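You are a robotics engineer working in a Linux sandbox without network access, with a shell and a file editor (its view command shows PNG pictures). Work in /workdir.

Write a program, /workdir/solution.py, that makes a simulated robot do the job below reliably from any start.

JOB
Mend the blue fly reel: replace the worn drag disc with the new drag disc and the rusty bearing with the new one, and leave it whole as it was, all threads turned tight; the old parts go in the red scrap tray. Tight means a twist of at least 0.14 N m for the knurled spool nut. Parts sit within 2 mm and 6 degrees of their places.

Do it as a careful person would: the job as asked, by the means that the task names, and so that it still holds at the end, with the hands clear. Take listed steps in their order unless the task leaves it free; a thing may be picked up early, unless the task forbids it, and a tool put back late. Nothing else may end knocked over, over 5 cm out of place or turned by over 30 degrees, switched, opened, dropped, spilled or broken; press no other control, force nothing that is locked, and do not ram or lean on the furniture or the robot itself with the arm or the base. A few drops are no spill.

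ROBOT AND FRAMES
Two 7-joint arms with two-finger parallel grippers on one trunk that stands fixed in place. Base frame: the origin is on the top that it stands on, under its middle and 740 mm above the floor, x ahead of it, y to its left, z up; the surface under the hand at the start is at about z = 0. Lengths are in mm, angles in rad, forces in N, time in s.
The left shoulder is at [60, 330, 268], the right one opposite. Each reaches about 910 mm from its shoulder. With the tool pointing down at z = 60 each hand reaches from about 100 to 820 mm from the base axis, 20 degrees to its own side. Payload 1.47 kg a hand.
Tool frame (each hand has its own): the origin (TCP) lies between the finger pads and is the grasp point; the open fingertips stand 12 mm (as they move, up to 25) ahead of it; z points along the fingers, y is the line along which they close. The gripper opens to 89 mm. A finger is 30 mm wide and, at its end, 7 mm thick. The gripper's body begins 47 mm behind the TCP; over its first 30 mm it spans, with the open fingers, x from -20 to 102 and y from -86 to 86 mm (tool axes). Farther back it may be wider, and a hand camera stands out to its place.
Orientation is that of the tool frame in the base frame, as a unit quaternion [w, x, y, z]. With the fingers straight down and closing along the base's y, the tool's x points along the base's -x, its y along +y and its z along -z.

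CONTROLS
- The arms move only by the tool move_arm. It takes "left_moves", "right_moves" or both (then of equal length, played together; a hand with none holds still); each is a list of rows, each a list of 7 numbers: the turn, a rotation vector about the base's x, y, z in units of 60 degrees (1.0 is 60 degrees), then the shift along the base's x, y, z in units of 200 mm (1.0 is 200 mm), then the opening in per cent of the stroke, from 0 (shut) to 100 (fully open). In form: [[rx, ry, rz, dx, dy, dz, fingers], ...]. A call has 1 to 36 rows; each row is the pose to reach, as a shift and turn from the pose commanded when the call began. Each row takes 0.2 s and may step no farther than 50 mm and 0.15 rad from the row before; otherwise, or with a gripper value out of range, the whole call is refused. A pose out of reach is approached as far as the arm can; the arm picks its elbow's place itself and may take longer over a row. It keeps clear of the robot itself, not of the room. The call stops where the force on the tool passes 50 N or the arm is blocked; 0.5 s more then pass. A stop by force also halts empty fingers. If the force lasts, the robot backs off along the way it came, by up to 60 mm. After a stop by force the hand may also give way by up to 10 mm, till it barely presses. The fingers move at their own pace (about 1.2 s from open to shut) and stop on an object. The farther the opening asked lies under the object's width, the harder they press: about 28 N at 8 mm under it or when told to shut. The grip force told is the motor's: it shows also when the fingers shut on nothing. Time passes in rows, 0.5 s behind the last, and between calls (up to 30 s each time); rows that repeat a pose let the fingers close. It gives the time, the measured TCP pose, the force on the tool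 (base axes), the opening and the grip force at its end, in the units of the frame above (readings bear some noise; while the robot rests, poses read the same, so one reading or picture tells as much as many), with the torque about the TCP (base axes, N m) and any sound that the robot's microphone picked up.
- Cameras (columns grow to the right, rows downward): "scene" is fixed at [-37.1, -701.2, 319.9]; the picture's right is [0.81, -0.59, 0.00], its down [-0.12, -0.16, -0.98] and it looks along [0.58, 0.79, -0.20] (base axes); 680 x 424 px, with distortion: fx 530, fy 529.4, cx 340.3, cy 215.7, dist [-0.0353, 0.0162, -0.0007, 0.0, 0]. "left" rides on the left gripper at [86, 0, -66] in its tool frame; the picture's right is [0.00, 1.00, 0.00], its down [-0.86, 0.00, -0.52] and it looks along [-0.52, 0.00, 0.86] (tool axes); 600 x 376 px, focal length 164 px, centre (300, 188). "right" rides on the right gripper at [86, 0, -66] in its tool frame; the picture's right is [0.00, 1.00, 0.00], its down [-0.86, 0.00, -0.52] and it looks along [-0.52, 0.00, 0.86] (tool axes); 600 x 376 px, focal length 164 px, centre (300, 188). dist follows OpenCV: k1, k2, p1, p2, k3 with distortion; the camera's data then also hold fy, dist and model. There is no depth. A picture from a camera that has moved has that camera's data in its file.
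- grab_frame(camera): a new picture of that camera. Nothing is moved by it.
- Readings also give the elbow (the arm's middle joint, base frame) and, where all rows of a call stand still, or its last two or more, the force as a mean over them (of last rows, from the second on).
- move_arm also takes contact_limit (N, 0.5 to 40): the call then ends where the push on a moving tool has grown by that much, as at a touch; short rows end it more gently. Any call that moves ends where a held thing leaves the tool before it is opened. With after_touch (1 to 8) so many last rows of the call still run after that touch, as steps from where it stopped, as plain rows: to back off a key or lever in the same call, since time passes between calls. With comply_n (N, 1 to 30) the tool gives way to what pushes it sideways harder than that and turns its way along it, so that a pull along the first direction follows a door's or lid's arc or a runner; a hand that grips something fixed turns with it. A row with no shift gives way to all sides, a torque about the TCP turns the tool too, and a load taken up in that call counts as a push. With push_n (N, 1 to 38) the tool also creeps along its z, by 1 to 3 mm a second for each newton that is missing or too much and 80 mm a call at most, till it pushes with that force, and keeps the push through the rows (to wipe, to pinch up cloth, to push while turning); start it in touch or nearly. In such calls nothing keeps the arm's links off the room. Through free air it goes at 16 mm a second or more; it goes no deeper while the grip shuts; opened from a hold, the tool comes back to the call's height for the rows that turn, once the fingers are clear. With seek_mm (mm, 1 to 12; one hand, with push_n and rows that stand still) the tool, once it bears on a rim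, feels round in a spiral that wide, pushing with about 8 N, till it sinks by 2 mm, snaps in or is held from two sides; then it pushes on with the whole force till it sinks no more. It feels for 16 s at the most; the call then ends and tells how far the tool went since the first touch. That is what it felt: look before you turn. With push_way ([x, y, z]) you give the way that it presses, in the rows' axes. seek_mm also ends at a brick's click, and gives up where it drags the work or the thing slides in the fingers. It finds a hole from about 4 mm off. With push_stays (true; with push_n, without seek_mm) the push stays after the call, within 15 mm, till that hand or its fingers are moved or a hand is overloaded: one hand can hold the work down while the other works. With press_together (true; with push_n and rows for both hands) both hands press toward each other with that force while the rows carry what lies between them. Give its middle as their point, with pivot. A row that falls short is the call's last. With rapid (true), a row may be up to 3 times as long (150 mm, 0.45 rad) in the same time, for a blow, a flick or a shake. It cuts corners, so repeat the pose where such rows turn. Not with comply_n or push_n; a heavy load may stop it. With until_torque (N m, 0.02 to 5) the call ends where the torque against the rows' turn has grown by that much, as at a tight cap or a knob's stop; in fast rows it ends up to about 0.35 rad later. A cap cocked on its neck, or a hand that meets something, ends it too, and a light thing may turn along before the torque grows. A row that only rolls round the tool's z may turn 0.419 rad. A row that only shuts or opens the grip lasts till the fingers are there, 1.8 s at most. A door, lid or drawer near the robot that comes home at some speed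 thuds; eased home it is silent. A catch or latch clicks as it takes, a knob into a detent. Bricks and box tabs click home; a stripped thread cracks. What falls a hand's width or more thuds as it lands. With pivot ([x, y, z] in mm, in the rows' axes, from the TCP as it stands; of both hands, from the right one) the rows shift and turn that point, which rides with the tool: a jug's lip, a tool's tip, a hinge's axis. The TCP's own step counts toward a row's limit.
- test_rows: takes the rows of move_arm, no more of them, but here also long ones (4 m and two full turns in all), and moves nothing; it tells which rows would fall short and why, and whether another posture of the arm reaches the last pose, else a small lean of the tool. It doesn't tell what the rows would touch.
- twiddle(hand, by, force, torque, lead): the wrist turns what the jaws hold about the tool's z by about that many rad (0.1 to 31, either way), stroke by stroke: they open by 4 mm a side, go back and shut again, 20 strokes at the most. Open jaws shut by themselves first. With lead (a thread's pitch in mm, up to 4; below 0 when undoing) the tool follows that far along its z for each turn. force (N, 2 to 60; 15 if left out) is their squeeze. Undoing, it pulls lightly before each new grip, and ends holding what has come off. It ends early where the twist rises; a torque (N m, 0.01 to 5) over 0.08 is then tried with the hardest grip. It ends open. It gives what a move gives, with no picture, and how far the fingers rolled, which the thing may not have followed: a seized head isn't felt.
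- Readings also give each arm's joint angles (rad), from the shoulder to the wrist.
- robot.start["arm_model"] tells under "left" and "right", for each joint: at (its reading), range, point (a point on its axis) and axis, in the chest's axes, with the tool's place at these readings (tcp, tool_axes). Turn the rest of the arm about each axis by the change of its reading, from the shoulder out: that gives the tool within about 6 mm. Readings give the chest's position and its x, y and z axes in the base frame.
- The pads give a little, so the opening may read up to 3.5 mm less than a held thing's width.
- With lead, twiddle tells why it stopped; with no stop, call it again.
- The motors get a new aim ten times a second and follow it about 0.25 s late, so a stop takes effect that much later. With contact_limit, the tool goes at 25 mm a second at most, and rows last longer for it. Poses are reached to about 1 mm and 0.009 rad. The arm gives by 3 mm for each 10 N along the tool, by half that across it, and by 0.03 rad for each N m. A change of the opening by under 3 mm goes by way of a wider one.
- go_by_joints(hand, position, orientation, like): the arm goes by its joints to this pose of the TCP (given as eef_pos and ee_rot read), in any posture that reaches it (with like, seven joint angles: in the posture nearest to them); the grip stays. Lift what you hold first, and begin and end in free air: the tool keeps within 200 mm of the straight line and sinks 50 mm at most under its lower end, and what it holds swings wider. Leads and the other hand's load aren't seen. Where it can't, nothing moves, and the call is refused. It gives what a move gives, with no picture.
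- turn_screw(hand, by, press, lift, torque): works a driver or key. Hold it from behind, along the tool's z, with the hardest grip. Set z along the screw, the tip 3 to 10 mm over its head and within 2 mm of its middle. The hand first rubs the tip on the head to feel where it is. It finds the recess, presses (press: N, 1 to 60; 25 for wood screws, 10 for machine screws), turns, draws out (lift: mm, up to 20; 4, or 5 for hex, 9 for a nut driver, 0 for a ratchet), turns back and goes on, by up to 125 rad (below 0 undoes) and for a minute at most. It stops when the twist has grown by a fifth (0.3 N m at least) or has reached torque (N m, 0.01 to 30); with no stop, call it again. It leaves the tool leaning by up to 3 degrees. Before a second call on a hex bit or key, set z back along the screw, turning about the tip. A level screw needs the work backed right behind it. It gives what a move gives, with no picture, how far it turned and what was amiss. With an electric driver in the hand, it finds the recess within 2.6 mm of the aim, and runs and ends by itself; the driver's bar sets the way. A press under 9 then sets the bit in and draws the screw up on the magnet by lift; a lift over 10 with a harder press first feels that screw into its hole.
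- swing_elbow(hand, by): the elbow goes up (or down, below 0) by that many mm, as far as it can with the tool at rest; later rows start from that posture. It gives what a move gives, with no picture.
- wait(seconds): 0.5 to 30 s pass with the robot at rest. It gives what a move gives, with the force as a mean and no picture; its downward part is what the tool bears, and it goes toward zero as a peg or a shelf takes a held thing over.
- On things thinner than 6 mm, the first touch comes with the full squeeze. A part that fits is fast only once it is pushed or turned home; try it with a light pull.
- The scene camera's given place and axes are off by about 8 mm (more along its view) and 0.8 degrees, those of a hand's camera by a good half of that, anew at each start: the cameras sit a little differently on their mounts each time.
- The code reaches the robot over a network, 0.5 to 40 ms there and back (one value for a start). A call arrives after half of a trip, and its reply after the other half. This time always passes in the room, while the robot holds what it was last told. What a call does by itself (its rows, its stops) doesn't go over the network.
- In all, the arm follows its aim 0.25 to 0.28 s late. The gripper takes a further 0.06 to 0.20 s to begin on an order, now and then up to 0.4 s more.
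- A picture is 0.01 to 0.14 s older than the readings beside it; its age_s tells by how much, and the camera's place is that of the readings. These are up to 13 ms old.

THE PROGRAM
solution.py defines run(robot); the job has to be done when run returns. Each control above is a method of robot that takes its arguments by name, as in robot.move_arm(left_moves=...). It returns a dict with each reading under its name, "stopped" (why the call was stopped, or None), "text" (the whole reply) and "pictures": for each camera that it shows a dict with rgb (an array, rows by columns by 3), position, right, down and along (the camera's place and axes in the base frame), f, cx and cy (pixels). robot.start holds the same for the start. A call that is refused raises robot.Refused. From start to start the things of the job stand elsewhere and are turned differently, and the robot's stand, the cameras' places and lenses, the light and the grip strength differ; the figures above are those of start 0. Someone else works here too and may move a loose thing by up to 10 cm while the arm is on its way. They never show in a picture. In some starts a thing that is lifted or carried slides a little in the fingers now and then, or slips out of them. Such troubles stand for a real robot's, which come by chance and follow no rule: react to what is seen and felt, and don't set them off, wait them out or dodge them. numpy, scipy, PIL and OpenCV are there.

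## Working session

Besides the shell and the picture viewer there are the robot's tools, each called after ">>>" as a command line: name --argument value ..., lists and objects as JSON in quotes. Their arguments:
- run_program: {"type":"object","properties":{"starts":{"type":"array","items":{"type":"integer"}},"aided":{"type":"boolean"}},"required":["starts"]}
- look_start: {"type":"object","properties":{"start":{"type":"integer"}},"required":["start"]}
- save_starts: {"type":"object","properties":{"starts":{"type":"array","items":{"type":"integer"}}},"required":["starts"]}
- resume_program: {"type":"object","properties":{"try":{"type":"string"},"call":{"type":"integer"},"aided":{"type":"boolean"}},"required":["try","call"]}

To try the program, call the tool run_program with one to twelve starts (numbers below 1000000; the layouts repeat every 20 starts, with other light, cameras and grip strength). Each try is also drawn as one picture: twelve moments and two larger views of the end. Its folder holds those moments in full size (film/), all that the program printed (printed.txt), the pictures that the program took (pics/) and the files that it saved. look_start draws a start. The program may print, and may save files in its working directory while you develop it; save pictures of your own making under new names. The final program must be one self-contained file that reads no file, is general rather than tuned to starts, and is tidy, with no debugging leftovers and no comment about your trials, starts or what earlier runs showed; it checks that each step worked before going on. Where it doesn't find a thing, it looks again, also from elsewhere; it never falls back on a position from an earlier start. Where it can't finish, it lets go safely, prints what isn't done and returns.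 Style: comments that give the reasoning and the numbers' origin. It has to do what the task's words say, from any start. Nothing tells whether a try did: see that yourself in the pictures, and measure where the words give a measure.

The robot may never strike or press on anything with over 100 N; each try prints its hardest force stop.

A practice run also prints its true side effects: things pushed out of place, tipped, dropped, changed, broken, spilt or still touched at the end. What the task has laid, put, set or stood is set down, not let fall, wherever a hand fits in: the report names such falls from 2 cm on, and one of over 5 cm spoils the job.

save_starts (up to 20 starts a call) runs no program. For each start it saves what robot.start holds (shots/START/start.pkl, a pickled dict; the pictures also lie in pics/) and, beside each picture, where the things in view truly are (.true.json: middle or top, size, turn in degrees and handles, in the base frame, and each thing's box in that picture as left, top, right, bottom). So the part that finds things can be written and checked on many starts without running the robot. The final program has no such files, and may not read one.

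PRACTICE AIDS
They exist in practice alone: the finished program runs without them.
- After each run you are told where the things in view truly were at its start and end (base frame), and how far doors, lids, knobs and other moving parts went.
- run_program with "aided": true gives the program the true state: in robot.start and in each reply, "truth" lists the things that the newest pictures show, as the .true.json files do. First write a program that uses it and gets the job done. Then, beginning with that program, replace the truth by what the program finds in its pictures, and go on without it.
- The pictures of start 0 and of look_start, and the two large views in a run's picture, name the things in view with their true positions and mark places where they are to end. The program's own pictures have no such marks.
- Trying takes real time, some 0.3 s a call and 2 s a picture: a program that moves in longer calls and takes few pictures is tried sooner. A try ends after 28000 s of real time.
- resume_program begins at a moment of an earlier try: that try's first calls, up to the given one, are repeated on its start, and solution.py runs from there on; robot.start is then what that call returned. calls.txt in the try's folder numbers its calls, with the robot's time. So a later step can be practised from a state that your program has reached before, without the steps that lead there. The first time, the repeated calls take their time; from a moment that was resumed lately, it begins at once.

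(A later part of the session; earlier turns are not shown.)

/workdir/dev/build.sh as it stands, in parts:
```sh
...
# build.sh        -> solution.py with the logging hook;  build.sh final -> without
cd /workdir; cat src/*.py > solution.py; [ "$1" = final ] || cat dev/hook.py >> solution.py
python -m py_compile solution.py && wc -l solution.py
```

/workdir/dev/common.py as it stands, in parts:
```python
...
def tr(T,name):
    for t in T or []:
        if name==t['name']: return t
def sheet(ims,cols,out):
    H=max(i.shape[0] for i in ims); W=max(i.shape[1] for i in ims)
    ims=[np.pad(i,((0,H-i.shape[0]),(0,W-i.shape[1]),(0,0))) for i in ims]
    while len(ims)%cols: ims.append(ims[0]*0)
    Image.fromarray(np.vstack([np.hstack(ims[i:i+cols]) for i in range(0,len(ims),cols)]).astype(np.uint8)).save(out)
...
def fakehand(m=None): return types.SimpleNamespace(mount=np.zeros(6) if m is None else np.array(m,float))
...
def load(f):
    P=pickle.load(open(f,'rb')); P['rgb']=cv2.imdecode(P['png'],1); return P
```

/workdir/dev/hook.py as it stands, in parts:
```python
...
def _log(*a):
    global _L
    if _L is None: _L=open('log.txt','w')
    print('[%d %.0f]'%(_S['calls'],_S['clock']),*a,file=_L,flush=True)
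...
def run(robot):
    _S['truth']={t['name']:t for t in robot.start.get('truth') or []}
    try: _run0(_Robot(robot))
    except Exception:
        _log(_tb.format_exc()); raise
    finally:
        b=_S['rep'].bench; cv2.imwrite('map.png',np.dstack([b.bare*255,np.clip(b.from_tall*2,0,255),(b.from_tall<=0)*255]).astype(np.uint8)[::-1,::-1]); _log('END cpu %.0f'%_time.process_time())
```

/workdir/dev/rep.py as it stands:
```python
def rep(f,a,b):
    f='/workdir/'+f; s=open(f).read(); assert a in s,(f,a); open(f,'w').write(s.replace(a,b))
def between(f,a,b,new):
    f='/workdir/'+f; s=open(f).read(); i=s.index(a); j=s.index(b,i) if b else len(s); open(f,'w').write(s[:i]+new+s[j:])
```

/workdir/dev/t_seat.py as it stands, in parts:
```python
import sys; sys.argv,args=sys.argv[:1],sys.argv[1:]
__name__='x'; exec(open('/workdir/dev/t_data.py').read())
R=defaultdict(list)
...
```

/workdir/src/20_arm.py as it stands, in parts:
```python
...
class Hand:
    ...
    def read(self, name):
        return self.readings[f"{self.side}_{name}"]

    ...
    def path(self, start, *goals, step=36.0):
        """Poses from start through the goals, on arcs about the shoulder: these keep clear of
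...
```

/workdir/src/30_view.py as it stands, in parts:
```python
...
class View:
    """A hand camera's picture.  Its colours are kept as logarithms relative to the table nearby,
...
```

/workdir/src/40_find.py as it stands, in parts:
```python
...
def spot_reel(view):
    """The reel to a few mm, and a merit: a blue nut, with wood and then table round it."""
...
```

>>> run_program --starts '[2,3,5,6,7,13,19,38,0,4,8,10]' --aided true

```text
start 2: the program crashed; ended at 86 s after 49 calls; force stops 0; side effects: none; picture: runs/011_start2/film.png
truly, at the start (base frame, mm): new drag disc middle [197.0, -309.0, 5.0], turned -26.0 degrees; new bearing middle [12.0, -176.0, 4.0], turned -146.0 degrees; reel spool middle [198.0, -100.0, 52.0], turned -90.0 degrees; knurled spool nut middle [198.0, -100.0, 72.0], turned -90.0 degrees; red scrap tray top [298.0, 200.0, 4.0], turned -93.0 degrees; reel leaflet middle [479.0, -121.0, 133.0], turned -93.0 degrees; reel oil bottle middle [528.0, -620.0, 48.0], turned -90.0 degrees; scrap tray middle [298.0, 200.0, 11.0], turned -93.0 degrees; reel cleaner bottle middle [548.0, -710.0, 70.0], turned -90.0 degrees
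truly, at the end (base frame, mm): new drag disc middle [197.0, -309.0, 5.0], turned -26.0 degrees; new bearing middle [12.0, -176.0, 4.0], turned -146.0 degrees; reel spool middle [198.0, -100.0, 52.0], turned -90.0 degrees; knurled spool nut middle [198.0, -100.0, 72.0], turned -90.0 degrees; red scrap tray top [298.0, 200.0, 4.0], turned -93.0 degrees; reel leaflet middle [479.0, -121.0, 133.0], turned -93.0 degrees; scrap tray middle [298.0, 200.0, 11.0], turned -93.0 degrees
Traceback (most recent call last):
  File "solution.py", line 1321, in run
    try: _run0(_Robot(robot))
         ~~~~~^^^^^^^^^^^^^^^
  File "solution.py", line 1224, in run
    repair.insist(*steps[0][1:])
    ~~~~~~~~~~~~~^^^^^^^^^^^^^^^
  File "solution.py", line 1315, in _insist
    _pk.dump(dict(step=[(s.__name__ if 0 else i) for i,(_,s,p) in enumerate(_steps0(self)) if s==step and p is part][0],calls=_S['calls'],parts=[p.__dict__ for p in self.bench.parts],reel=tuple(self.bench.reel),tray=tuple(self.bench.tray),bare=np.packbits(self.bench.bare),mounts=[h.mount for h in self.hands],side=self.hand.side,handle=self.handle,nut=self.nut_threaded),open('state%04d.pkl'%_S['calls'],'wb'))
    ~~~~~~~~^^^^^^^^^^^^^^^^^^^^^^^^^^^^^^^^^^^^^^^^^^^^^^^^^^^^^^^^^^^^^^^^^^^^^^^^^^^^^^^^^^^^^^^^^^^^^^^^^^^^^^^^^^^^^^^^^^^^^^^^^^^^^^^^^^^^^^^^^^^^^^^^^^^^^^^^^^^^^^^^^^^^^^^^^^^^^^^^^^^^^^^^^^^^^^^^^^^^^^^^^^^^^^^^^^^^^^^^^^^^^^^^^^^^^^^^^^^^^^^^^^^^^^^^^^^^^^^^^^^^^^^^^^^^^^^^^^^^^^^^^^^^^^^^^^^^^^^^^^^^^^^^^^^^^^^^^^^^^^^^^^^^^^^^^^^^^^^^^^^^^^^^^^^^^^^^^^^^^^^^^^^^^^^^^^^^^^^^^^^^^^^^^^^^^^^^^^^^^^^
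_pickle.PicklingError: Can't pickle <class '<run_path>.Band'>: import of module '<run_path>' failed

start 3: the program crashed; ended at 103 s after 53 calls; force stops 0; side effects: none; picture: runs/011_start3/film.png
truly, at the start (base frame, mm): new drag disc middle [19.0, -103.0, 5.0], turned -53.0 degrees; new bearing middle [57.0, -206.0, 4.0], turned -110.0 degrees; reel spool middle [148.0, 0.0, 52.0], turned -90.0 degrees; knurled spool nut middle [148.0, 0.0, 72.0], turned -90.0 degrees; red scrap tray top [248.0, 300.0, 4.0], turned -93.0 degrees; reel leaflet middle [416.0, -17.0, 133.0], turned -100.0 degrees; scrap tray middle [248.0, 300.0, 11.0], turned -93.0 degrees; reel oil bottle middle [478.0, -520.0, 48.0], turned -90.0 degrees
truly, at the end (base frame, mm): new drag disc middle [19.0, -103.0, 5.0], turned -53.0 degrees; new bearing middle [57.0, -206.0, 4.0], turned -110.0 degrees; reel spool middle [148.0, 0.0, 52.0], turned -90.0 degrees; knurled spool nut middle [148.0, 0.0, 72.0], turned -90.0 degrees; red scrap tray top [248.0, 300.0, 4.0], turned -93.0 degrees; reel leaflet middle [416.0, -17.0, 133.0], turned -100.0 degrees; scrap tray middle [248.0, 300.0, 11.0], turned -93.0 degrees
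Traceback (most recent call last):
  File "solution.py", line 1321, in run
    try: _run0(_Robot(robot))
         ~~~~~^^^^^^^^^^^^^^^
  File "solution.py", line 1224, in run
    repair.insist(*steps[0][1:])
    ~~~~~~~~~~~~~^^^^^^^^^^^^^^^
  File "solution.py", line 1315, in _insist
    _pk.dump(dict(step=[(s.__name__ if 0 else i) for i,(_,s,p) in enumerate(_steps0(self)) if s==step and p is part][0],calls=_S['calls'],parts=[p.__dict__ for p in self.bench.parts],reel=tuple(self.bench.reel),tray=tuple(self.bench.tray),bare=np.packbits(self.bench.bare),mounts=[h.mount for h in self.hands],side=self.hand.side,handle=self.handle,nut=self.nut_threaded),open('state%04d.pkl'%_S['calls'],'wb'))
    ~~~~~~~~^^^^^^^^^^^^^^^^^^^^^^^^^^^^^^^^^^^^^^^^^^^^^^^^^^^^^^^^^^^^^^^^^^^^^^^^^^^^^^^^^^^^^^^^^^^^^^^^^^^^^^^^^^^^^^^^^^^^^^^^^^^^^^^^^^^^^^^^^^^^^^^^^^^^^^^^^^^^^^^^^^^^^^^^^^^^^^^^^^^^^^^^^^^^^^^^^^^^^^^^^^^^^^^^^^^^^^^^^^^^^^^^^^^^^^^^^^^^^^^^^^^^^^^^^^^^^^^^^^^^^^^^^^^^^^^^^^^^^^^^^^^^^^^^^^^^^^^^^^^^^^^^^^^^^^^^^^^^^^^^^^^^^^^^^^^^^^^^^^^^^^^^^^^^^^^^^^^^^^^^^^^^^^^^^^^^^^^^^^^^^^^^^^^^^^^^^^^^^^^
_pickle.PicklingError: Can't pickle <class '<run_path>.Band'>: import of module '<run_path>' failed

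start 5: the program crashed; ended at 75 s after 41 calls; force stops 0; side effects: none; picture: runs/011_start5/film.png
truly, at the start (base frame, mm): new drag disc middle [158.0, -33.0, 5.0], turned -132.0 degrees; new bearing middle [283.0, -166.0, 4.0], turned 69.0 degrees; reel spool middle [298.0, 0.0, 52.0], turned -90.0 degrees; knurled spool nut middle [298.0, 0.0, 72.0], turned -90.0 degrees; red scrap tray top [398.0, 300.0, 4.0], turned -93.0 degrees; reel leaflet middle [524.0, -162.0, 133.0], turned -97.0 degrees; scrap tray middle [398.0, 300.0, 11.0], turned -93.0 degrees
truly, at the end (base frame, mm): new drag disc middle [158.0, -33.0, 5.0], turned -132.0 degrees; new bearing middle [283.0, -166.0, 4.0], turned 69.0 degrees; reel spool middle [298.0, 0.0, 52.0], turned -90.0 degrees; knurled spool nut middle [298.0, 0.0, 72.0], turned -90.0 degrees; red scrap tray top [398.0, 300.0, 4.0], turned -93.0 degrees; reel leaflet middle [524.0, -162.0, 133.0], turned -97.0 degrees; scrap tray middle [398.0, 300.0, 11.0], turned -93.0 degrees
Traceback (most recent call last):
  File "solution.py", line 1321, in run
    try: _run0(_Robot(robot))
         ~~~~~^^^^^^^^^^^^^^^
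  File "solution.py", line 1224, in run
    repair.insist(*steps[0][1:])
    ~~~~~~~~~~~~~^^^^^^^^^^^^^^^
  File "solution.py", line 1315, in _insist
    _pk.dump(dict(step=[(s.__name__ if 0 else i) for i,(_,s,p) in enumerate(_steps0(self)) if s==step and p is part][0],calls=_S['calls'],parts=[p.__dict__ for p in self.bench.parts],reel=tuple(self.bench.reel),tray=tuple(self.bench.tray),bare=np.packbits(self.bench.bare),mounts=[h.mount for h in self.hands],side=self.hand.side,handle=self.handle,nut=self.nut_threaded),open('state%04d.pkl'%_S['calls'],'wb'))
    ~~~~~~~~^^^^^^^^^^^^^^^^^^^^^^^^^^^^^^^^^^^^^^^^^^^^^^^^^^^^^^^^^^^^^^^^^^^^^^^^^^^^^^^^^^^^^^^^^^^^^^^^^^^^^^^^^^^^^^^^^^^^^^^^^^^^^^^^^^^^^^^^^^^^^^^^^^^^^^^^^^^^^^^^^^^^^^^^^^^^^^^^^^^^^^^^^^^^^^^^^^^^^^^^^^^^^^^^^^^^^^^^^^^^^^^^^^^^^^^^^^^^^^^^^^^^^^^^^^^^^^^^^^^^^^^^^^^^^^^^^^^^^^^^^^^^^^^^^^^^^^^^^^^^^^^^^^^^^^^^^^^^^^^^^^^^^^^^^^^^^^^^^^^^^^^^^^^^^^^^^^^^^^^^^^^^^^^^^^^^^^^^^^^^^^^^^^^^^^^^^^^^^^^
_pickle.PicklingError: Can't pickle <class '<run_path>.Band'>: import of module '<run_path>' failed

start 6: the program ran to its end; ended at 54 s after 32 calls; force stops 0; side effects: none; picture: runs/011_start6/film.png
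truly, at the start (base frame, mm): new drag disc middle [153.0, -232.0, 5.0], turned -149.0 degrees; new bearing middle [258.0, -230.0, 4.0], turned -36.0 degrees; reel spool middle [148.0, -50.0, 52.0], turned -90.0 degrees; knurled spool nut middle [148.0, -50.0, 72.0], turned -90.0 degrees; red scrap tray top [248.0, 250.0, 4.0], turned -93.0 degrees; reel leaflet middle [401.0, -141.0, 133.0], turned -92.0 degrees; reel cleaner bottle middle [498.0, -660.0, 70.0], turned -90.0 degrees; reel oil bottle middle [478.0, -570.0, 48.0], turned -90.0 degrees; scrap tray middle [248.0, 250.0, 11.0], turned -93.0 degrees
truly, at the end (base frame, mm): new drag disc middle [153.0, -232.0, 5.0], turned -149.0 degrees; new bearing middle [258.0, -230.0, 4.0], turned -36.0 degrees; reel spool middle [148.0, -50.0, 52.0], turned -90.0 degrees; knurled spool nut middle [148.0, -50.0, 72.0], turned -90.0 degrees; red scrap tray top [248.0, 250.0, 4.0], turned -93.0 degrees
Stopped: the reel is nowhere to be seen. Not done: take off the spool nut, take off the spool, scrap the rusty bearing, take off the clutch plate, scrap the worn drag disc, fit the new drag disc, fit the clutch plate, fit the new bearing, fit the spool, tighten the spool nut.

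start 7: the program crashed; ended at 74 s after 41 calls; force stops 0; side effects: none; picture: runs/011_start7/film.png
truly, at the start (base frame, mm): new drag disc middle [692.0, -156.0, 5.0], turned -63.0 degrees; new bearing middle [682.0, 201.0, 4.0], turned 44.0 degrees; reel spool middle [500.0, 48.0, 52.0], turned 0.0 degrees; knurled spool nut middle [500.0, 48.0, 72.0], turned 0.0 degrees; red scrap tray top [200.0, 148.0, 4.0], turned -3.0 degrees; reel leaflet middle [529.0, 353.0, 133.0], turned -2.0 degrees; scrap tray middle [200.0, 148.0, 11.0], turned -3.0 degrees
truly, at the end (base frame, mm): new drag disc middle [692.0, -156.0, 5.0], turned -63.0 degrees; new bearing middle [682.0, 201.0, 4.0], turned 44.0 degrees; reel spool middle [500.0, 48.0, 52.0], turned 0.0 degrees; knurled spool nut middle [500.0, 48.0, 72.0], turned 0.0 degrees; red scrap tray top [200.0, 148.0, 4.0], turned -3.0 degrees; reel leaflet middle [529.0, 353.0, 133.0], turned -2.0 degrees; scrap tray middle [200.0, 148.0, 11.0], turned -3.0 degrees
Traceback (most recent call last):
  File "solution.py", line 1321, in run
    try: _run0(_Robot(robot))
         ~~~~~^^^^^^^^^^^^^^^
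  File "solution.py", line 1224, in run
    repair.insist(*steps[0][1:])
    ~~~~~~~~~~~~~^^^^^^^^^^^^^^^
  File "solution.py", line 1315, in _insist
    _pk.dump(dict(step=[(s.__name__ if 0 else i) for i,(_,s,p) in enumerate(_steps0(self)) if s==step and p is part][0],calls=_S['calls'],parts=[p.__dict__ for p in self.bench.parts],reel=tuple(self.bench.reel),tray=tuple(self.bench.tray),bare=np.packbits(self.bench.bare),mounts=[h.mount for h in self.hands],side=self.hand.side,handle=self.handle,nut=self.nut_threaded),open('state%04d.pkl'%_S['calls'],'wb'))
    ~~~~~~~~^^^^^^^^^^^^^^^^^^^^^^^^^^^^^^^^^^^^^^^^^^^^^^^^^^^^^^^^^^^^^^^^^^^^^^^^^^^^^^^^^^^^^^^^^^^^^^^^^^^^^^^^^^^^^^^^^^^^^^^^^^^^^^^^^^^^^^^^^^^^^^^^^^^^^^^^^^^^^^^^^^^^^^^^^^^^^^^^^^^^^^^^^^^^^^^^^^^^^^^^^^^^^^^^^^^^^^^^^^^^^^^^^^^^^^^^^^^^^^^^^^^^^^^^^^^^^^^^^^^^^^^^^^^^^^^^^^^^^^^^^^^^^^^^^^^^^^^^^^^^^^^^^^^^^^^^^^^^^^^^^^^^^^^^^^^^^^^^^^^^^^^^^^^^^^^^^^^^^^^^^^^^^^^^^^^^^^^^^^^^^^^^^^^^^^^^^^^^^^^
_pickle.PicklingError: Can't pickle <class '<run_path>.Band'>: import of module '<run_path>' failed

start 13: the program crashed; ended at 79 s after 43 calls; force stops 0; side effects: none; picture: runs/011_start13/film.png
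truly, at the start (base frame, mm): new drag disc middle [212.0, -322.0, 5.0], turned 73.0 degrees; new bearing middle [165.0, -64.0, 4.0], turned -71.0 degrees; reel spool middle [248.0, -150.0, 52.0], turned -90.0 degrees; knurled spool nut middle [248.0, -150.0, 72.0], turned -90.0 degrees; red scrap tray top [348.0, 150.0, 4.0], turned -93.0 degrees; reel leaflet middle [513.0, -190.0, 133.0], turned -80.0 degrees; scrap tray middle [348.0, 150.0, 11.0], turned -93.0 degrees
truly, at the end (base frame, mm): new drag disc middle [212.0, -322.0, 5.0], turned 73.0 degrees; new bearing middle [165.0, -64.0, 4.0], turned -71.0 degrees; reel spool middle [248.0, -150.0, 52.0], turned -90.0 degrees; knurled spool nut middle [248.0, -150.0, 72.0], turned -90.0 degrees; red scrap tray top [348.0, 150.0, 4.0], turned -93.0 degrees; reel leaflet middle [513.0, -190.0, 133.0], turned -80.0 degrees; scrap tray middle [348.0, 150.0, 11.0], turned -93.0 degrees
Traceback (most recent call last):
  File "solution.py", line 1321, in run
    try: _run0(_Robot(robot))
         ~~~~~^^^^^^^^^^^^^^^
  File "solution.py", line 1224, in run
    repair.insist(*steps[0][1:])
    ~~~~~~~~~~~~~^^^^^^^^^^^^^^^
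  File "solution.py", line 1315, in _insist
    _pk.dump(dict(step=[(s.__name__ if 0 else i) for i,(_,s,p) in enumerate(_steps0(self)) if s==step and p is part][0],calls=_S['calls'],parts=[p.__dict__ for p in self.bench.parts],reel=tuple(self.bench.reel),tray=tuple(self.bench.tray),bare=np.packbits(self.bench.bare),mounts=[h.mount for h in self.hands],side=self.hand.side,handle=self.handle,nut=self.nut_threaded),open('state%04d.pkl'%_S['calls'],'wb'))
    ~~~~~~~~^^^^^^^^^^^^^^^^^^^^^^^^^^^^^^^^^^^^^^^^^^^^^^^^^^^^^^^^^^^^^^^^^^^^^^^^^^^^^^^^^^^^^^^^^^^^^^^^^^^^^^^^^^^^^^^^^^^^^^^^^^^^^^^^^^^^^^^^^^^^^^^^^^^^^^^^^^^^^^^^^^^^^^^^^^^^^^^^^^^^^^^^^^^^^^^^^^^^^^^^^^^^^^^^^^^^^^^^^^^^^^^^^^^^^^^^^^^^^^^^^^^^^^^^^^^^^^^^^^^^^^^^^^^^^^^^^^^^^^^^^^^^^^^^^^^^^^^^^^^^^^^^^^^^^^^^^^^^^^^^^^^^^^^^^^^^^^^^^^^^^^^^^^^^^^^^^^^^^^^^^^^^^^^^^^^^^^^^^^^^^^^^^^^^^^^^^^^^^^^
_pickle.PicklingError: Can't pickle <class '<run_path>.Band'>: import of module '<run_path>' failed

start 19: the program crashed; ended at 78 s after 43 calls; force stops 0; side effects: none; picture: runs/011_start19/film.png
truly, at the start (base frame, mm): new drag disc middle [292.0, -300.0, 5.0], turned -70.0 degrees; new bearing middle [154.0, -187.0, 4.0], turned -7.0 degrees; reel spool middle [248.0, -150.0, 52.0], turned -90.0 degrees; knurled spool nut middle [248.0, -150.0, 72.0], turned -90.0 degrees; red scrap tray top [348.0, 150.0, 4.0], turned -93.0 degrees; reel leaflet middle [524.0, -126.0, 133.0], turned -92.0 degrees; scrap tray middle [348.0, 150.0, 11.0], turned -93.0 degrees
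truly, at the end (base frame, mm): new drag disc middle [292.0, -300.0, 5.0], turned -70.0 degrees; new bearing middle [154.0, -187.0, 4.0], turned -7.0 degrees; reel spool middle [248.0, -150.0, 52.0], turned -90.0 degrees; knurled spool nut middle [248.0, -150.0, 72.0], turned -90.0 degrees; red scrap tray top [348.0, 150.0, 4.0], turned -93.0 degrees; reel leaflet middle [524.0, -126.0, 133.0], turned -92.0 degrees; scrap tray middle [348.0, 150.0, 11.0], turned -93.0 degrees
Traceback (most recent call last):
  File "solution.py", line 1321, in run
    try: _run0(_Robot(robot))
         ~~~~~^^^^^^^^^^^^^^^
  File "solution.py", line 1224, in run
    repair.insist(*steps[0][1:])
    ~~~~~~~~~~~~~^^^^^^^^^^^^^^^
  File "solution.py", line 1315, in _insist
    _pk.dump(dict(step=[(s.__name__ if 0 else i) for i,(_,s,p) in enumerate(_steps0(self)) if s==step and p is part][0],calls=_S['calls'],parts=[p.__dict__ for p in self.bench.parts],reel=tuple(self.bench.reel),tray=tuple(self.bench.tray),bare=np.packbits(self.bench.bare),mounts=[h.mount for h in self.hands],side=self.hand.side,handle=self.handle,nut=self.nut_threaded),open('state%04d.pkl'%_S['calls'],'wb'))
    ~~~~~~~~^^^^^^^^^^^^^^^^^^^^^^^^^^^^^^^^^^^^^^^^^^^^^^^^^^^^^^^^^^^^^^^^^^^^^^^^^^^^^^^^^^^^^^^^^^^^^^^^^^^^^^^^^^^^^^^^^^^^^^^^^^^^^^^^^^^^^^^^^^^^^^^^^^^^^^^^^^^^^^^^^^^^^^^^^^^^^^^^^^^^^^^^^^^^^^^^^^^^^^^^^^^^^^^^^^^^^^^^^^^^^^^^^^^^^^^^^^^^^^^^^^^^^^^^^^^^^^^^^^^^^^^^^^^^^^^^^^^^^^^^^^^^^^^^^^^^^^^^^^^^^^^^^^^^^^^^^^^^^^^^^^^^^^^^^^^^^^^^^^^^^^^^^^^^^^^^^^^^^^^^^^^^^^^^^^^^^^^^^^^^^^^^^^^^^^^^^^^^^^^
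_pickle.PicklingError: Can't pickle <class '<run_path>.Band'>: import of module '<run_path>' failed

start 38: the program crashed; ended at 83 s after 43 calls; force stops 0; side effects: none; picture: runs/011_start38/film.png
truly, at the start (base frame, mm): new drag disc middle [30.0, -135.0, 5.0], turned 3.0 degrees; new bearing middle [215.0, -99.0, 4.0], turned -77.0 degrees; reel spool middle [198.0, 50.0, 52.0], turned -90.0 degrees; knurled spool nut middle [198.0, 50.0, 72.0], turned -90.0 degrees; red scrap tray top [298.0, 350.0, 4.0], turned -93.0 degrees; reel leaflet middle [446.0, -48.0, 133.0], turned -101.0 degrees; scrap tray middle [298.0, 350.0, 11.0], turned -93.0 degrees
truly, at the end (base frame, mm): new drag disc middle [30.0, -135.0, 5.0], turned 3.0 degrees; new bearing middle [215.0, -99.0, 4.0], turned -77.0 degrees; reel spool middle [198.0, 50.0, 52.0], turned -90.0 degrees; knurled spool nut middle [198.0, 50.0, 72.0], turned -90.0 degrees; red scrap tray top [298.0, 350.0, 4.0], turned -93.0 degrees; reel leaflet middle [446.0, -48.0, 133.0], turned -101.0 degrees; scrap tray middle [298.0, 350.0, 11.0], turned -93.0 degrees
Traceback (most recent call last):
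  File "solution.py", line 1321, in run
    try: _run0(_Robot(robot))
         ~~~~~^^^^^^^^^^^^^^^
  File "solution.py", line 1224, in run
    repair.insist(*steps[0][1:])
    ~~~~~~~~~~~~~^^^^^^^^^^^^^^^
  File "solution.py", line 1315, in _insist
    _pk.dump(dict(step=[(s.__name__ if 0 else i) for i,(_,s,p) in enumerate(_steps0(self)) if s==step and p is part][0],calls=_S['calls'],parts=[p.__dict__ for p in self.bench.parts],reel=tuple(self.bench.reel),tray=tuple(self.bench.tray),bare=np.packbits(self.bench.bare),mounts=[h.mount for h in self.hands],side=self.hand.side,handle=self.handle,nut=self.nut_threaded),open('state%04d.pkl'%_S['calls'],'wb'))
    ~~~~~~~~^^^^^^^^^^^^^^^^^^^^^^^^^^^^^^^^^^^^^^^^^^^^^^^^^^^^^^^^^^^^^^^^^^^^^^^^^^^^^^^^^^^^^^^^^^^^^^^^^^^^^^^^^^^^^^^^^^^^^^^^^^^^^^^^^^^^^^^^^^^^^^^^^^^^^^^^^^^^^^^^^^^^^^^^^^^^^^^^^^^^^^^^^^^^^^^^^^^^^^^^^^^^^^^^^^^^^^^^^^^^^^^^^^^^^^^^^^^^^^^^^^^^^^^^^^^^^^^^^^^^^^^^^^^^^^^^^^^^^^^^^^^^^^^^^^^^^^^^^^^^^^^^^^^^^^^^^^^^^^^^^^^^^^^^^^^^^^^^^^^^^^^^^^^^^^^^^^^^^^^^^^^^^^^^^^^^^^^^^^^^^^^^^^^^^^^^^^^^^^^
_pickle.PicklingError: Can't pickle <class '<run_path>.Band'>: import of module '<run_path>' failed

start 0: the program crashed; ended at 77 s after 41 calls; force stops 0; side effects: none; picture: runs/011_start0/film.png
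truly, at the start (base frame, mm): new drag disc middle [364.0, -241.0, 5.0], turned -158.0 degrees; new bearing middle [354.0, 125.0, 4.0], turned -43.0 degrees; reel spool middle [348.0, 0.0, 52.0], turned -90.0 degrees; knurled spool nut middle [348.0, 0.0, 72.0], turned -90.0 degrees; red scrap tray top [448.0, 300.0, 4.0], turned -93.0 degrees; scrap tray middle [448.0, 300.0, 11.0], turned -93.0 degrees; reel leaflet middle [598.0, -26.0, 133.0], turned -80.0 degrees
truly, at the end (base frame, mm): new drag disc middle [364.0, -241.0, 5.0], turned -158.0 degrees; new bearing middle [354.0, 125.0, 4.0], turned -43.0 degrees; reel spool middle [348.0, 0.0, 52.0], turned -90.0 degrees; knurled spool nut middle [348.0, 0.0, 72.0], turned -90.0 degrees; red scrap tray top [448.0, 300.0, 4.0], turned -93.0 degrees; reel leaflet middle [598.0, -26.0, 133.0], turned -80.0 degrees; scrap tray middle [448.0, 300.0, 11.0], turned -93.0 degrees
Traceback (most recent call last):
  File "solution.py", line 1321, in run
    try: _run0(_Robot(robot))
         ~~~~~^^^^^^^^^^^^^^^
  File "solution.py", line 1224, in run
    repair.insist(*steps[0][1:])
    ~~~~~~~~~~~~~^^^^^^^^^^^^^^^
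  File "solution.py", line 1315, in _insist
    _pk.dump(dict(step=[(s.__name__ if 0 else i) for i,(_,s,p) in enumerate(_steps0(self)) if s==step and p is part][0],calls=_S['calls'],parts=[p.__dict__ for p in self.bench.parts],reel=tuple(self.bench.reel),tray=tuple(self.bench.tray),bare=np.packbits(self.bench.bare),mounts=[h.mount for h in self.hands],side=self.hand.side,handle=self.handle,nut=self.nut_threaded),open('state%04d.pkl'%_S['calls'],'wb'))
    ~~~~~~~~^^^^^^^^^^^^^^^^^^^^^^^^^^^^^^^^^^^^^^^^^^^^^^^^^^^^^^^^^^^^^^^^^^^^^^^^^^^^^^^^^^^^^^^^^^^^^^^^^^^^^^^^^^^^^^^^^^^^^^^^^^^^^^^^^^^^^^^^^^^^^^^^^^^^^^^^^^^^^^^^^^^^^^^^^^^^^^^^^^^^^^^^^^^^^^^^^^^^^^^^^^^^^^^^^^^^^^^^^^^^^^^^^^^^^^^^^^^^^^^^^^^^^^^^^^^^^^^^^^^^^^^^^^^^^^^^^^^^^^^^^^^^^^^^^^^^^^^^^^^^^^^^^^^^^^^^^^^^^^^^^^^^^^^^^^^^^^^^^^^^^^^^^^^^^^^^^^^^^^^^^^^^^^^^^^^^^^^^^^^^^^^^^^^^^^^^^^^^^^^
_pickle.PicklingError: Can't pickle <class '<run_path>.Band'>: import of module '<run_path>' failed

start 4: the program crashed; ended at 81 s after 43 calls; force stops 0; side effects: none; picture: runs/011_start4/film.png
truly, at the start (base frame, mm): new drag disc middle [309.0, -347.0, 5.0], turned 78.0 degrees; new bearing middle [229.0, -182.0, 4.0], turned 145.0 degrees; reel spool middle [298.0, 0.0, 52.0], turned -90.0 degrees; knurled spool nut middle [298.0, 0.0, 72.0], turned -90.0 degrees; red scrap tray top [398.0, 300.0, 4.0], turned -93.0 degrees; reel leaflet middle [551.0, -153.0, 133.0], turned -90.0 degrees; scrap tray middle [398.0, 300.0, 11.0], turned -93.0 degrees
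truly, at the end (base frame, mm): new drag disc middle [309.0, -347.0, 5.0], turned 78.0 degrees; new bearing middle [229.0, -182.0, 4.0], turned 145.0 degrees; reel spool middle [298.0, 0.0, 52.0], turned -90.0 degrees; knurled spool nut middle [298.0, 0.0, 72.0], turned -90.0 degrees; red scrap tray top [398.0, 300.0, 4.0], turned -93.0 degrees; reel leaflet middle [551.0, -153.0, 133.0], turned -90.0 degrees; scrap tray middle [398.0, 300.0, 11.0], turned -93.0 degrees
Traceback (most recent call last):
  File "solution.py", line 1321, in run
    try: _run0(_Robot(robot))
         ~~~~~^^^^^^^^^^^^^^^
  File "solution.py", line 1224, in run
    repair.insist(*steps[0][1:])
    ~~~~~~~~~~~~~^^^^^^^^^^^^^^^
  File "solution.py", line 1315, in _insist
    _pk.dump(dict(step=[(s.__name__ if 0 else i) for i,(_,s,p) in enumerate(_steps0(self)) if s==step and p is part][0],calls=_S['calls'],parts=[p.__dict__ for p in self.bench.parts],reel=tuple(self.bench.reel),tray=tuple(self.bench.tray),bare=np.packbits(self.bench.bare),mounts=[h.mount for h in self.hands],side=self.hand.side,handle=self.handle,nut=self.nut_threaded),open('state%04d.pkl'%_S['calls'],'wb'))
    ~~~~~~~~^^^^^^^^^^^^^^^^^^^^^^^^^^^^^^^^^^^^^^^^^^^^^^^^^^^^^^^^^^^^^^^^^^^^^^^^^^^^^^^^^^^^^^^^^^^^^^^^^^^^^^^^^^^^^^^^^^^^^^^^^^^^^^^^^^^^^^^^^^^^^^^^^^^^^^^^^^^^^^^^^^^^^^^^^^^^^^^^^^^^^^^^^^^^^^^^^^^^^^^^^^^^^^^^^^^^^^^^^^^^^^^^^^^^^^^^^^^^^^^^^^^^^^^^^^^^^^^^^^^^^^^^^^^^^^^^^^^^^^^^^^^^^^^^^^^^^^^^^^^^^^^^^^^^^^^^^^^^^^^^^^^^^^^^^^^^^^^^^^^^^^^^^^^^^^^^^^^^^^^^^^^^^^^^^^^^^^^^^^^^^^^^^^^^^^^^^^^^^^^
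_pickle.PicklingError: Can't pickle <class '<run_path>.Band'>: import of module '<run_path>' failed

start 8: the program crashed; ended at 79 s after 43 calls; force stops 0; side effects: none; picture: runs/011_start8/film.png
truly, at the start (base frame, mm): new drag disc middle [322.0, -434.0, 5.0], turned -130.0 degrees; new bearing middle [317.0, -343.0, 4.0], turned 56.0 degrees; reel spool middle [248.0, -100.0, 52.0], turned -90.0 degrees; knurled spool nut middle [248.0, -100.0, 72.0], turned -90.0 degrees; red scrap tray top [348.0, 200.0, 4.0], turned -93.0 degrees; reel leaflet middle [510.0, -114.0, 133.0], turned -90.0 degrees; reel oil bottle middle [578.0, -620.0, 48.0], turned -90.0 degrees; scrap tray middle [348.0, 200.0, 11.0], turned -93.0 degrees; reel cleaner bottle middle [598.0, -710.0, 70.0], turned -90.0 degrees
truly, at the end (base frame, mm): new drag disc middle [322.0, -434.0, 5.0], turned -130.0 degrees; new bearing middle [317.0, -343.0, 4.0], turned 56.0 degrees; reel spool middle [248.0, -100.0, 52.0], turned -90.0 degrees; knurled spool nut middle [248.0, -100.0, 72.0], turned -90.0 degrees; red scrap tray top [348.0, 200.0, 4.0], turned -93.0 degrees; reel leaflet middle [510.0, -114.0, 133.0], turned -90.0 degrees; scrap tray middle [348.0, 200.0, 11.0], turned -93.0 degrees
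Traceback (most recent call last):
  File "solution.py", line 1321, in run
    try: _run0(_Robot(robot))
         ~~~~~^^^^^^^^^^^^^^^
  File "solution.py", line 1224, in run
    repair.insist(*steps[0][1:])
    ~~~~~~~~~~~~~^^^^^^^^^^^^^^^
  File "solution.py", line 1315, in _insist
    _pk.dump(dict(step=[(s.__name__ if 0 else i) for i,(_,s,p) in enumerate(_steps0(self)) if s==step and p is part][0],calls=_S['calls'],parts=[p.__dict__ for p in self.bench.parts],reel=tuple(self.bench.reel),tray=tuple(self.bench.tray),bare=np.packbits(self.bench.bare),mounts=[h.mount for h in self.hands],side=self.hand.side,handle=self.handle,nut=self.nut_threaded),open('state%04d.pkl'%_S['calls'],'wb'))
    ~~~~~~~~^^^^^^^^^^^^^^^^^^^^^^^^^^^^^^^^^^^^^^^^^^^^^^^^^^^^^^^^^^^^^^^^^^^^^^^^^^^^^^^^^^^^^^^^^^^^^^^^^^^^^^^^^^^^^^^^^^^^^^^^^^^^^^^^^^^^^^^^^^^^^^^^^^^^^^^^^^^^^^^^^^^^^^^^^^^^^^^^^^^^^^^^^^^^^^^^^^^^^^^^^^^^^^^^^^^^^^^^^^^^^^^^^^^^^^^^^^^^^^^^^^^^^^^^^^^^^^^^^^^^^^^^^^^^^^^^^^^^^^^^^^^^^^^^^^^^^^^^^^^^^^^^^^^^^^^^^^^^^^^^^^^^^^^^^^^^^^^^^^^^^^^^^^^^^^^^^^^^^^^^^^^^^^^^^^^^^^^^^^^^^^^^^^^^^^^^^^^^^^^
_pickle.PicklingError: Can't pickle <class '<run_path>.Band'>: import of module '<run_path>' failed

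start 10: the program crashed; ended at 75 s after 42 calls; force stops 0; side effects: none; picture: runs/011_start10/film.png
truly, at the start (base frame, mm): new drag disc middle [300.0, -187.0, 5.0], turned 27.0 degrees; new bearing middle [206.0, -178.0, 4.0], turned -122.0 degrees; reel spool middle [198.0, -50.0, 52.0], turned -90.0 degrees; knurled spool nut middle [198.0, -50.0, 72.0], turned -90.0 degrees; red scrap tray top [298.0, 250.0, 4.0], turned -93.0 degrees; reel leaflet middle [498.0, -160.0, 133.0], turned -93.0 degrees; scrap tray middle [298.0, 250.0, 11.0], turned -93.0 degrees
truly, at the end (base frame, mm): new drag disc middle [300.0, -187.0, 5.0], turned 27.0 degrees; new bearing middle [206.0, -178.0, 4.0], turned -122.0 degrees; reel spool middle [198.0, -50.0, 52.0], turned -90.0 degrees; knurled spool nut middle [198.0, -50.0, 72.0], turned -90.0 degrees; red scrap tray top [298.0, 250.0, 4.0], turned -93.0 degrees; reel leaflet middle [498.0, -160.0, 133.0], turned -93.0 degrees; scrap tray middle [298.0, 250.0, 11.0], turned -93.0 degrees
Traceback (most recent call last):
  File "solution.py", line 1321, in run
    try: _run0(_Robot(robot))
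         ~~~~~^^^^^^^^^^^^^^^
  File "solution.py", line 1224, in run
    repair.insist(*steps[0][1:])
    ~~~~~~~~~~~~~^^^^^^^^^^^^^^^
  File "solution.py", line 1315, in _insist
    _pk.dump(dict(step=[(s.__name__ if 0 else i) for i,(_,s,p) in enumerate(_steps0(self)) if s==step and p is part][0],calls=_S['calls'],parts=[p.__dict__ for p in self.bench.parts],reel=tuple(self.bench.reel),tray=tuple(self.bench.tray),bare=np.packbits(self.bench.bare),mounts=[h.mount for h in self.hands],side=self.hand.side,handle=self.handle,nut=self.nut_threaded),open('state%04d.pkl'%_S['calls'],'wb'))
    ~~~~~~~~^^^^^^^^^^^^^^^^^^^^^^^^^^^^^^^^^^^^^^^^^^^^^^^^^^^^^^^^^^^^^^^^^^^^^^^^^^^^^^^^^^^^^^^^^^^^^^^^^^^^^^^^^^^^^^^^^^^^^^^^^^^^^^^^^^^^^^^^^^^^^^^^^^^^^^^^^^^^^^^^^^^^^^^^^^^^^^^^^^^^^^^^^^^^^^^^^^^^^^^^^^^^^^^^^^^^^^^^^^^^^^^^^^^^^^^^^^^^^^^^^^^^^^^^^^^^^^^^^^^^^^^^^^^^^^^^^^^^^^^^^^^^^^^^^^^^^^^^^^^^^^^^^^^^^^^^^^^^^^^^^^^^^^^^^^^^^^^^^^^^^^^^^^^^^^^^^^^^^^^^^^^^^^^^^^^^^^^^^^^^^^^^^^^^^^^^^^^^^^^
_pickle.PicklingError: Can't pickle <class '<run_path>.Band'>: import of module '<run_path>' failed
```

```bash
cd /workdir && cat > /tmp/e.py <<'EOF'
import sys; sys.path.insert(0,'/workdir/dev')
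from rep import *
rep('dev/hook.py',"parts=[p.__dict__ for p in self.bench.parts],","\n        parts=[{k:getattr(p,k) for k in ('on_spindle','xy','level','yaw')} for p in self.bench.parts],\n        ")
rep('dev/hook.py',"        _log(_tb.format_exc()); raise","        _log(_tb.format_exc()); print('CRASH',_tb.format_exc()[-300:])")
EOF
python /tmp/e.py; for d in runs/011*; do echo $d $(grep ' REEL\|SEARCH' $d/log.txt | cut -d']' -f2-3 | sed 's/mount.*//'); done; cat > dev/t_reel.py <<'EOF'
exec(open('/workdir/dev/common.py').read())
ims=[]
for f in sys.argv[1:]:
    P=load(f); v=View(P,fakehand()); m,p=spot_reel(v); t=tr(P['truth'],'reel spool')
    print(f[5:],'%.2f'%m,np.round(p.xy-(t['centre'][:2] if t else 0)),'%.0f'%np.degrees(p.yaw),end=' | ')
    im=P['rgb'].copy(); im[v.table&(np.indices(v.table.shape).sum(0)%6==0)]=(0,255,0); ims.append(im)
sheet(ims[:6],2,'/tmp/a.png')
EOF
python dev/t_reel.py runs/011_start6/v*.pkl
```

```text
runs/011_start0 REEL [347.91, 0.75] -0.36 REEL [347.63, 0.49] 0.17
runs/011_start10 REEL [198.11, -49.33] 0.28 REEL [198.5, -49.93] -0.27
runs/011_start13 REEL [248.08, -150.33] 0.6 REEL [247.35, -150.01] -0.12
runs/011_start19 REEL [248.0, -150.28] 0.2 REEL [247.63, -150.24] -0.03
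runs/011_start2 REEL [197.16, -99.79] 0.41 REEL [197.8, -99.44] 0.26
runs/011_start3 REEL [147.45, 0.12] -0.3 REEL [147.71, -0.36] 0.32
runs/011_start38 REEL [197.39, 50.05] -0.34 REEL [198.09, 49.9] 0.19
runs/011_start4 REEL [298.05, -0.19] -0.34 REEL [298.33, 0.56] -0.07
runs/011_start5 REEL [297.93, 0.61] 0.07 REEL [297.36, -0.36] -0.28
runs/011_start6
runs/011_start7 REEL [500.47, 48.1] 89.45 REEL [499.86, 47.9] 89.99
runs/011_start8 REEL [248.08, -99.87] 0.5 REEL [248.16, -100.81] -0.12
011_start6/v001.pkl 0.40 [ 8. 13.] -2 | 011_start6/v002.pkl 0.37 [9. 2.] 0 | 011_start6/v003.pkl 0.16 [ 25. -42.] -178 | 011_start6/v004.pkl 0.00 [-468. -542.] -180 | 011_start6/v005.pkl 0.36 [ 4. -7.] 0 | 011_start6/v006.pkl 0.35 [11.  9.] 0 | 
```

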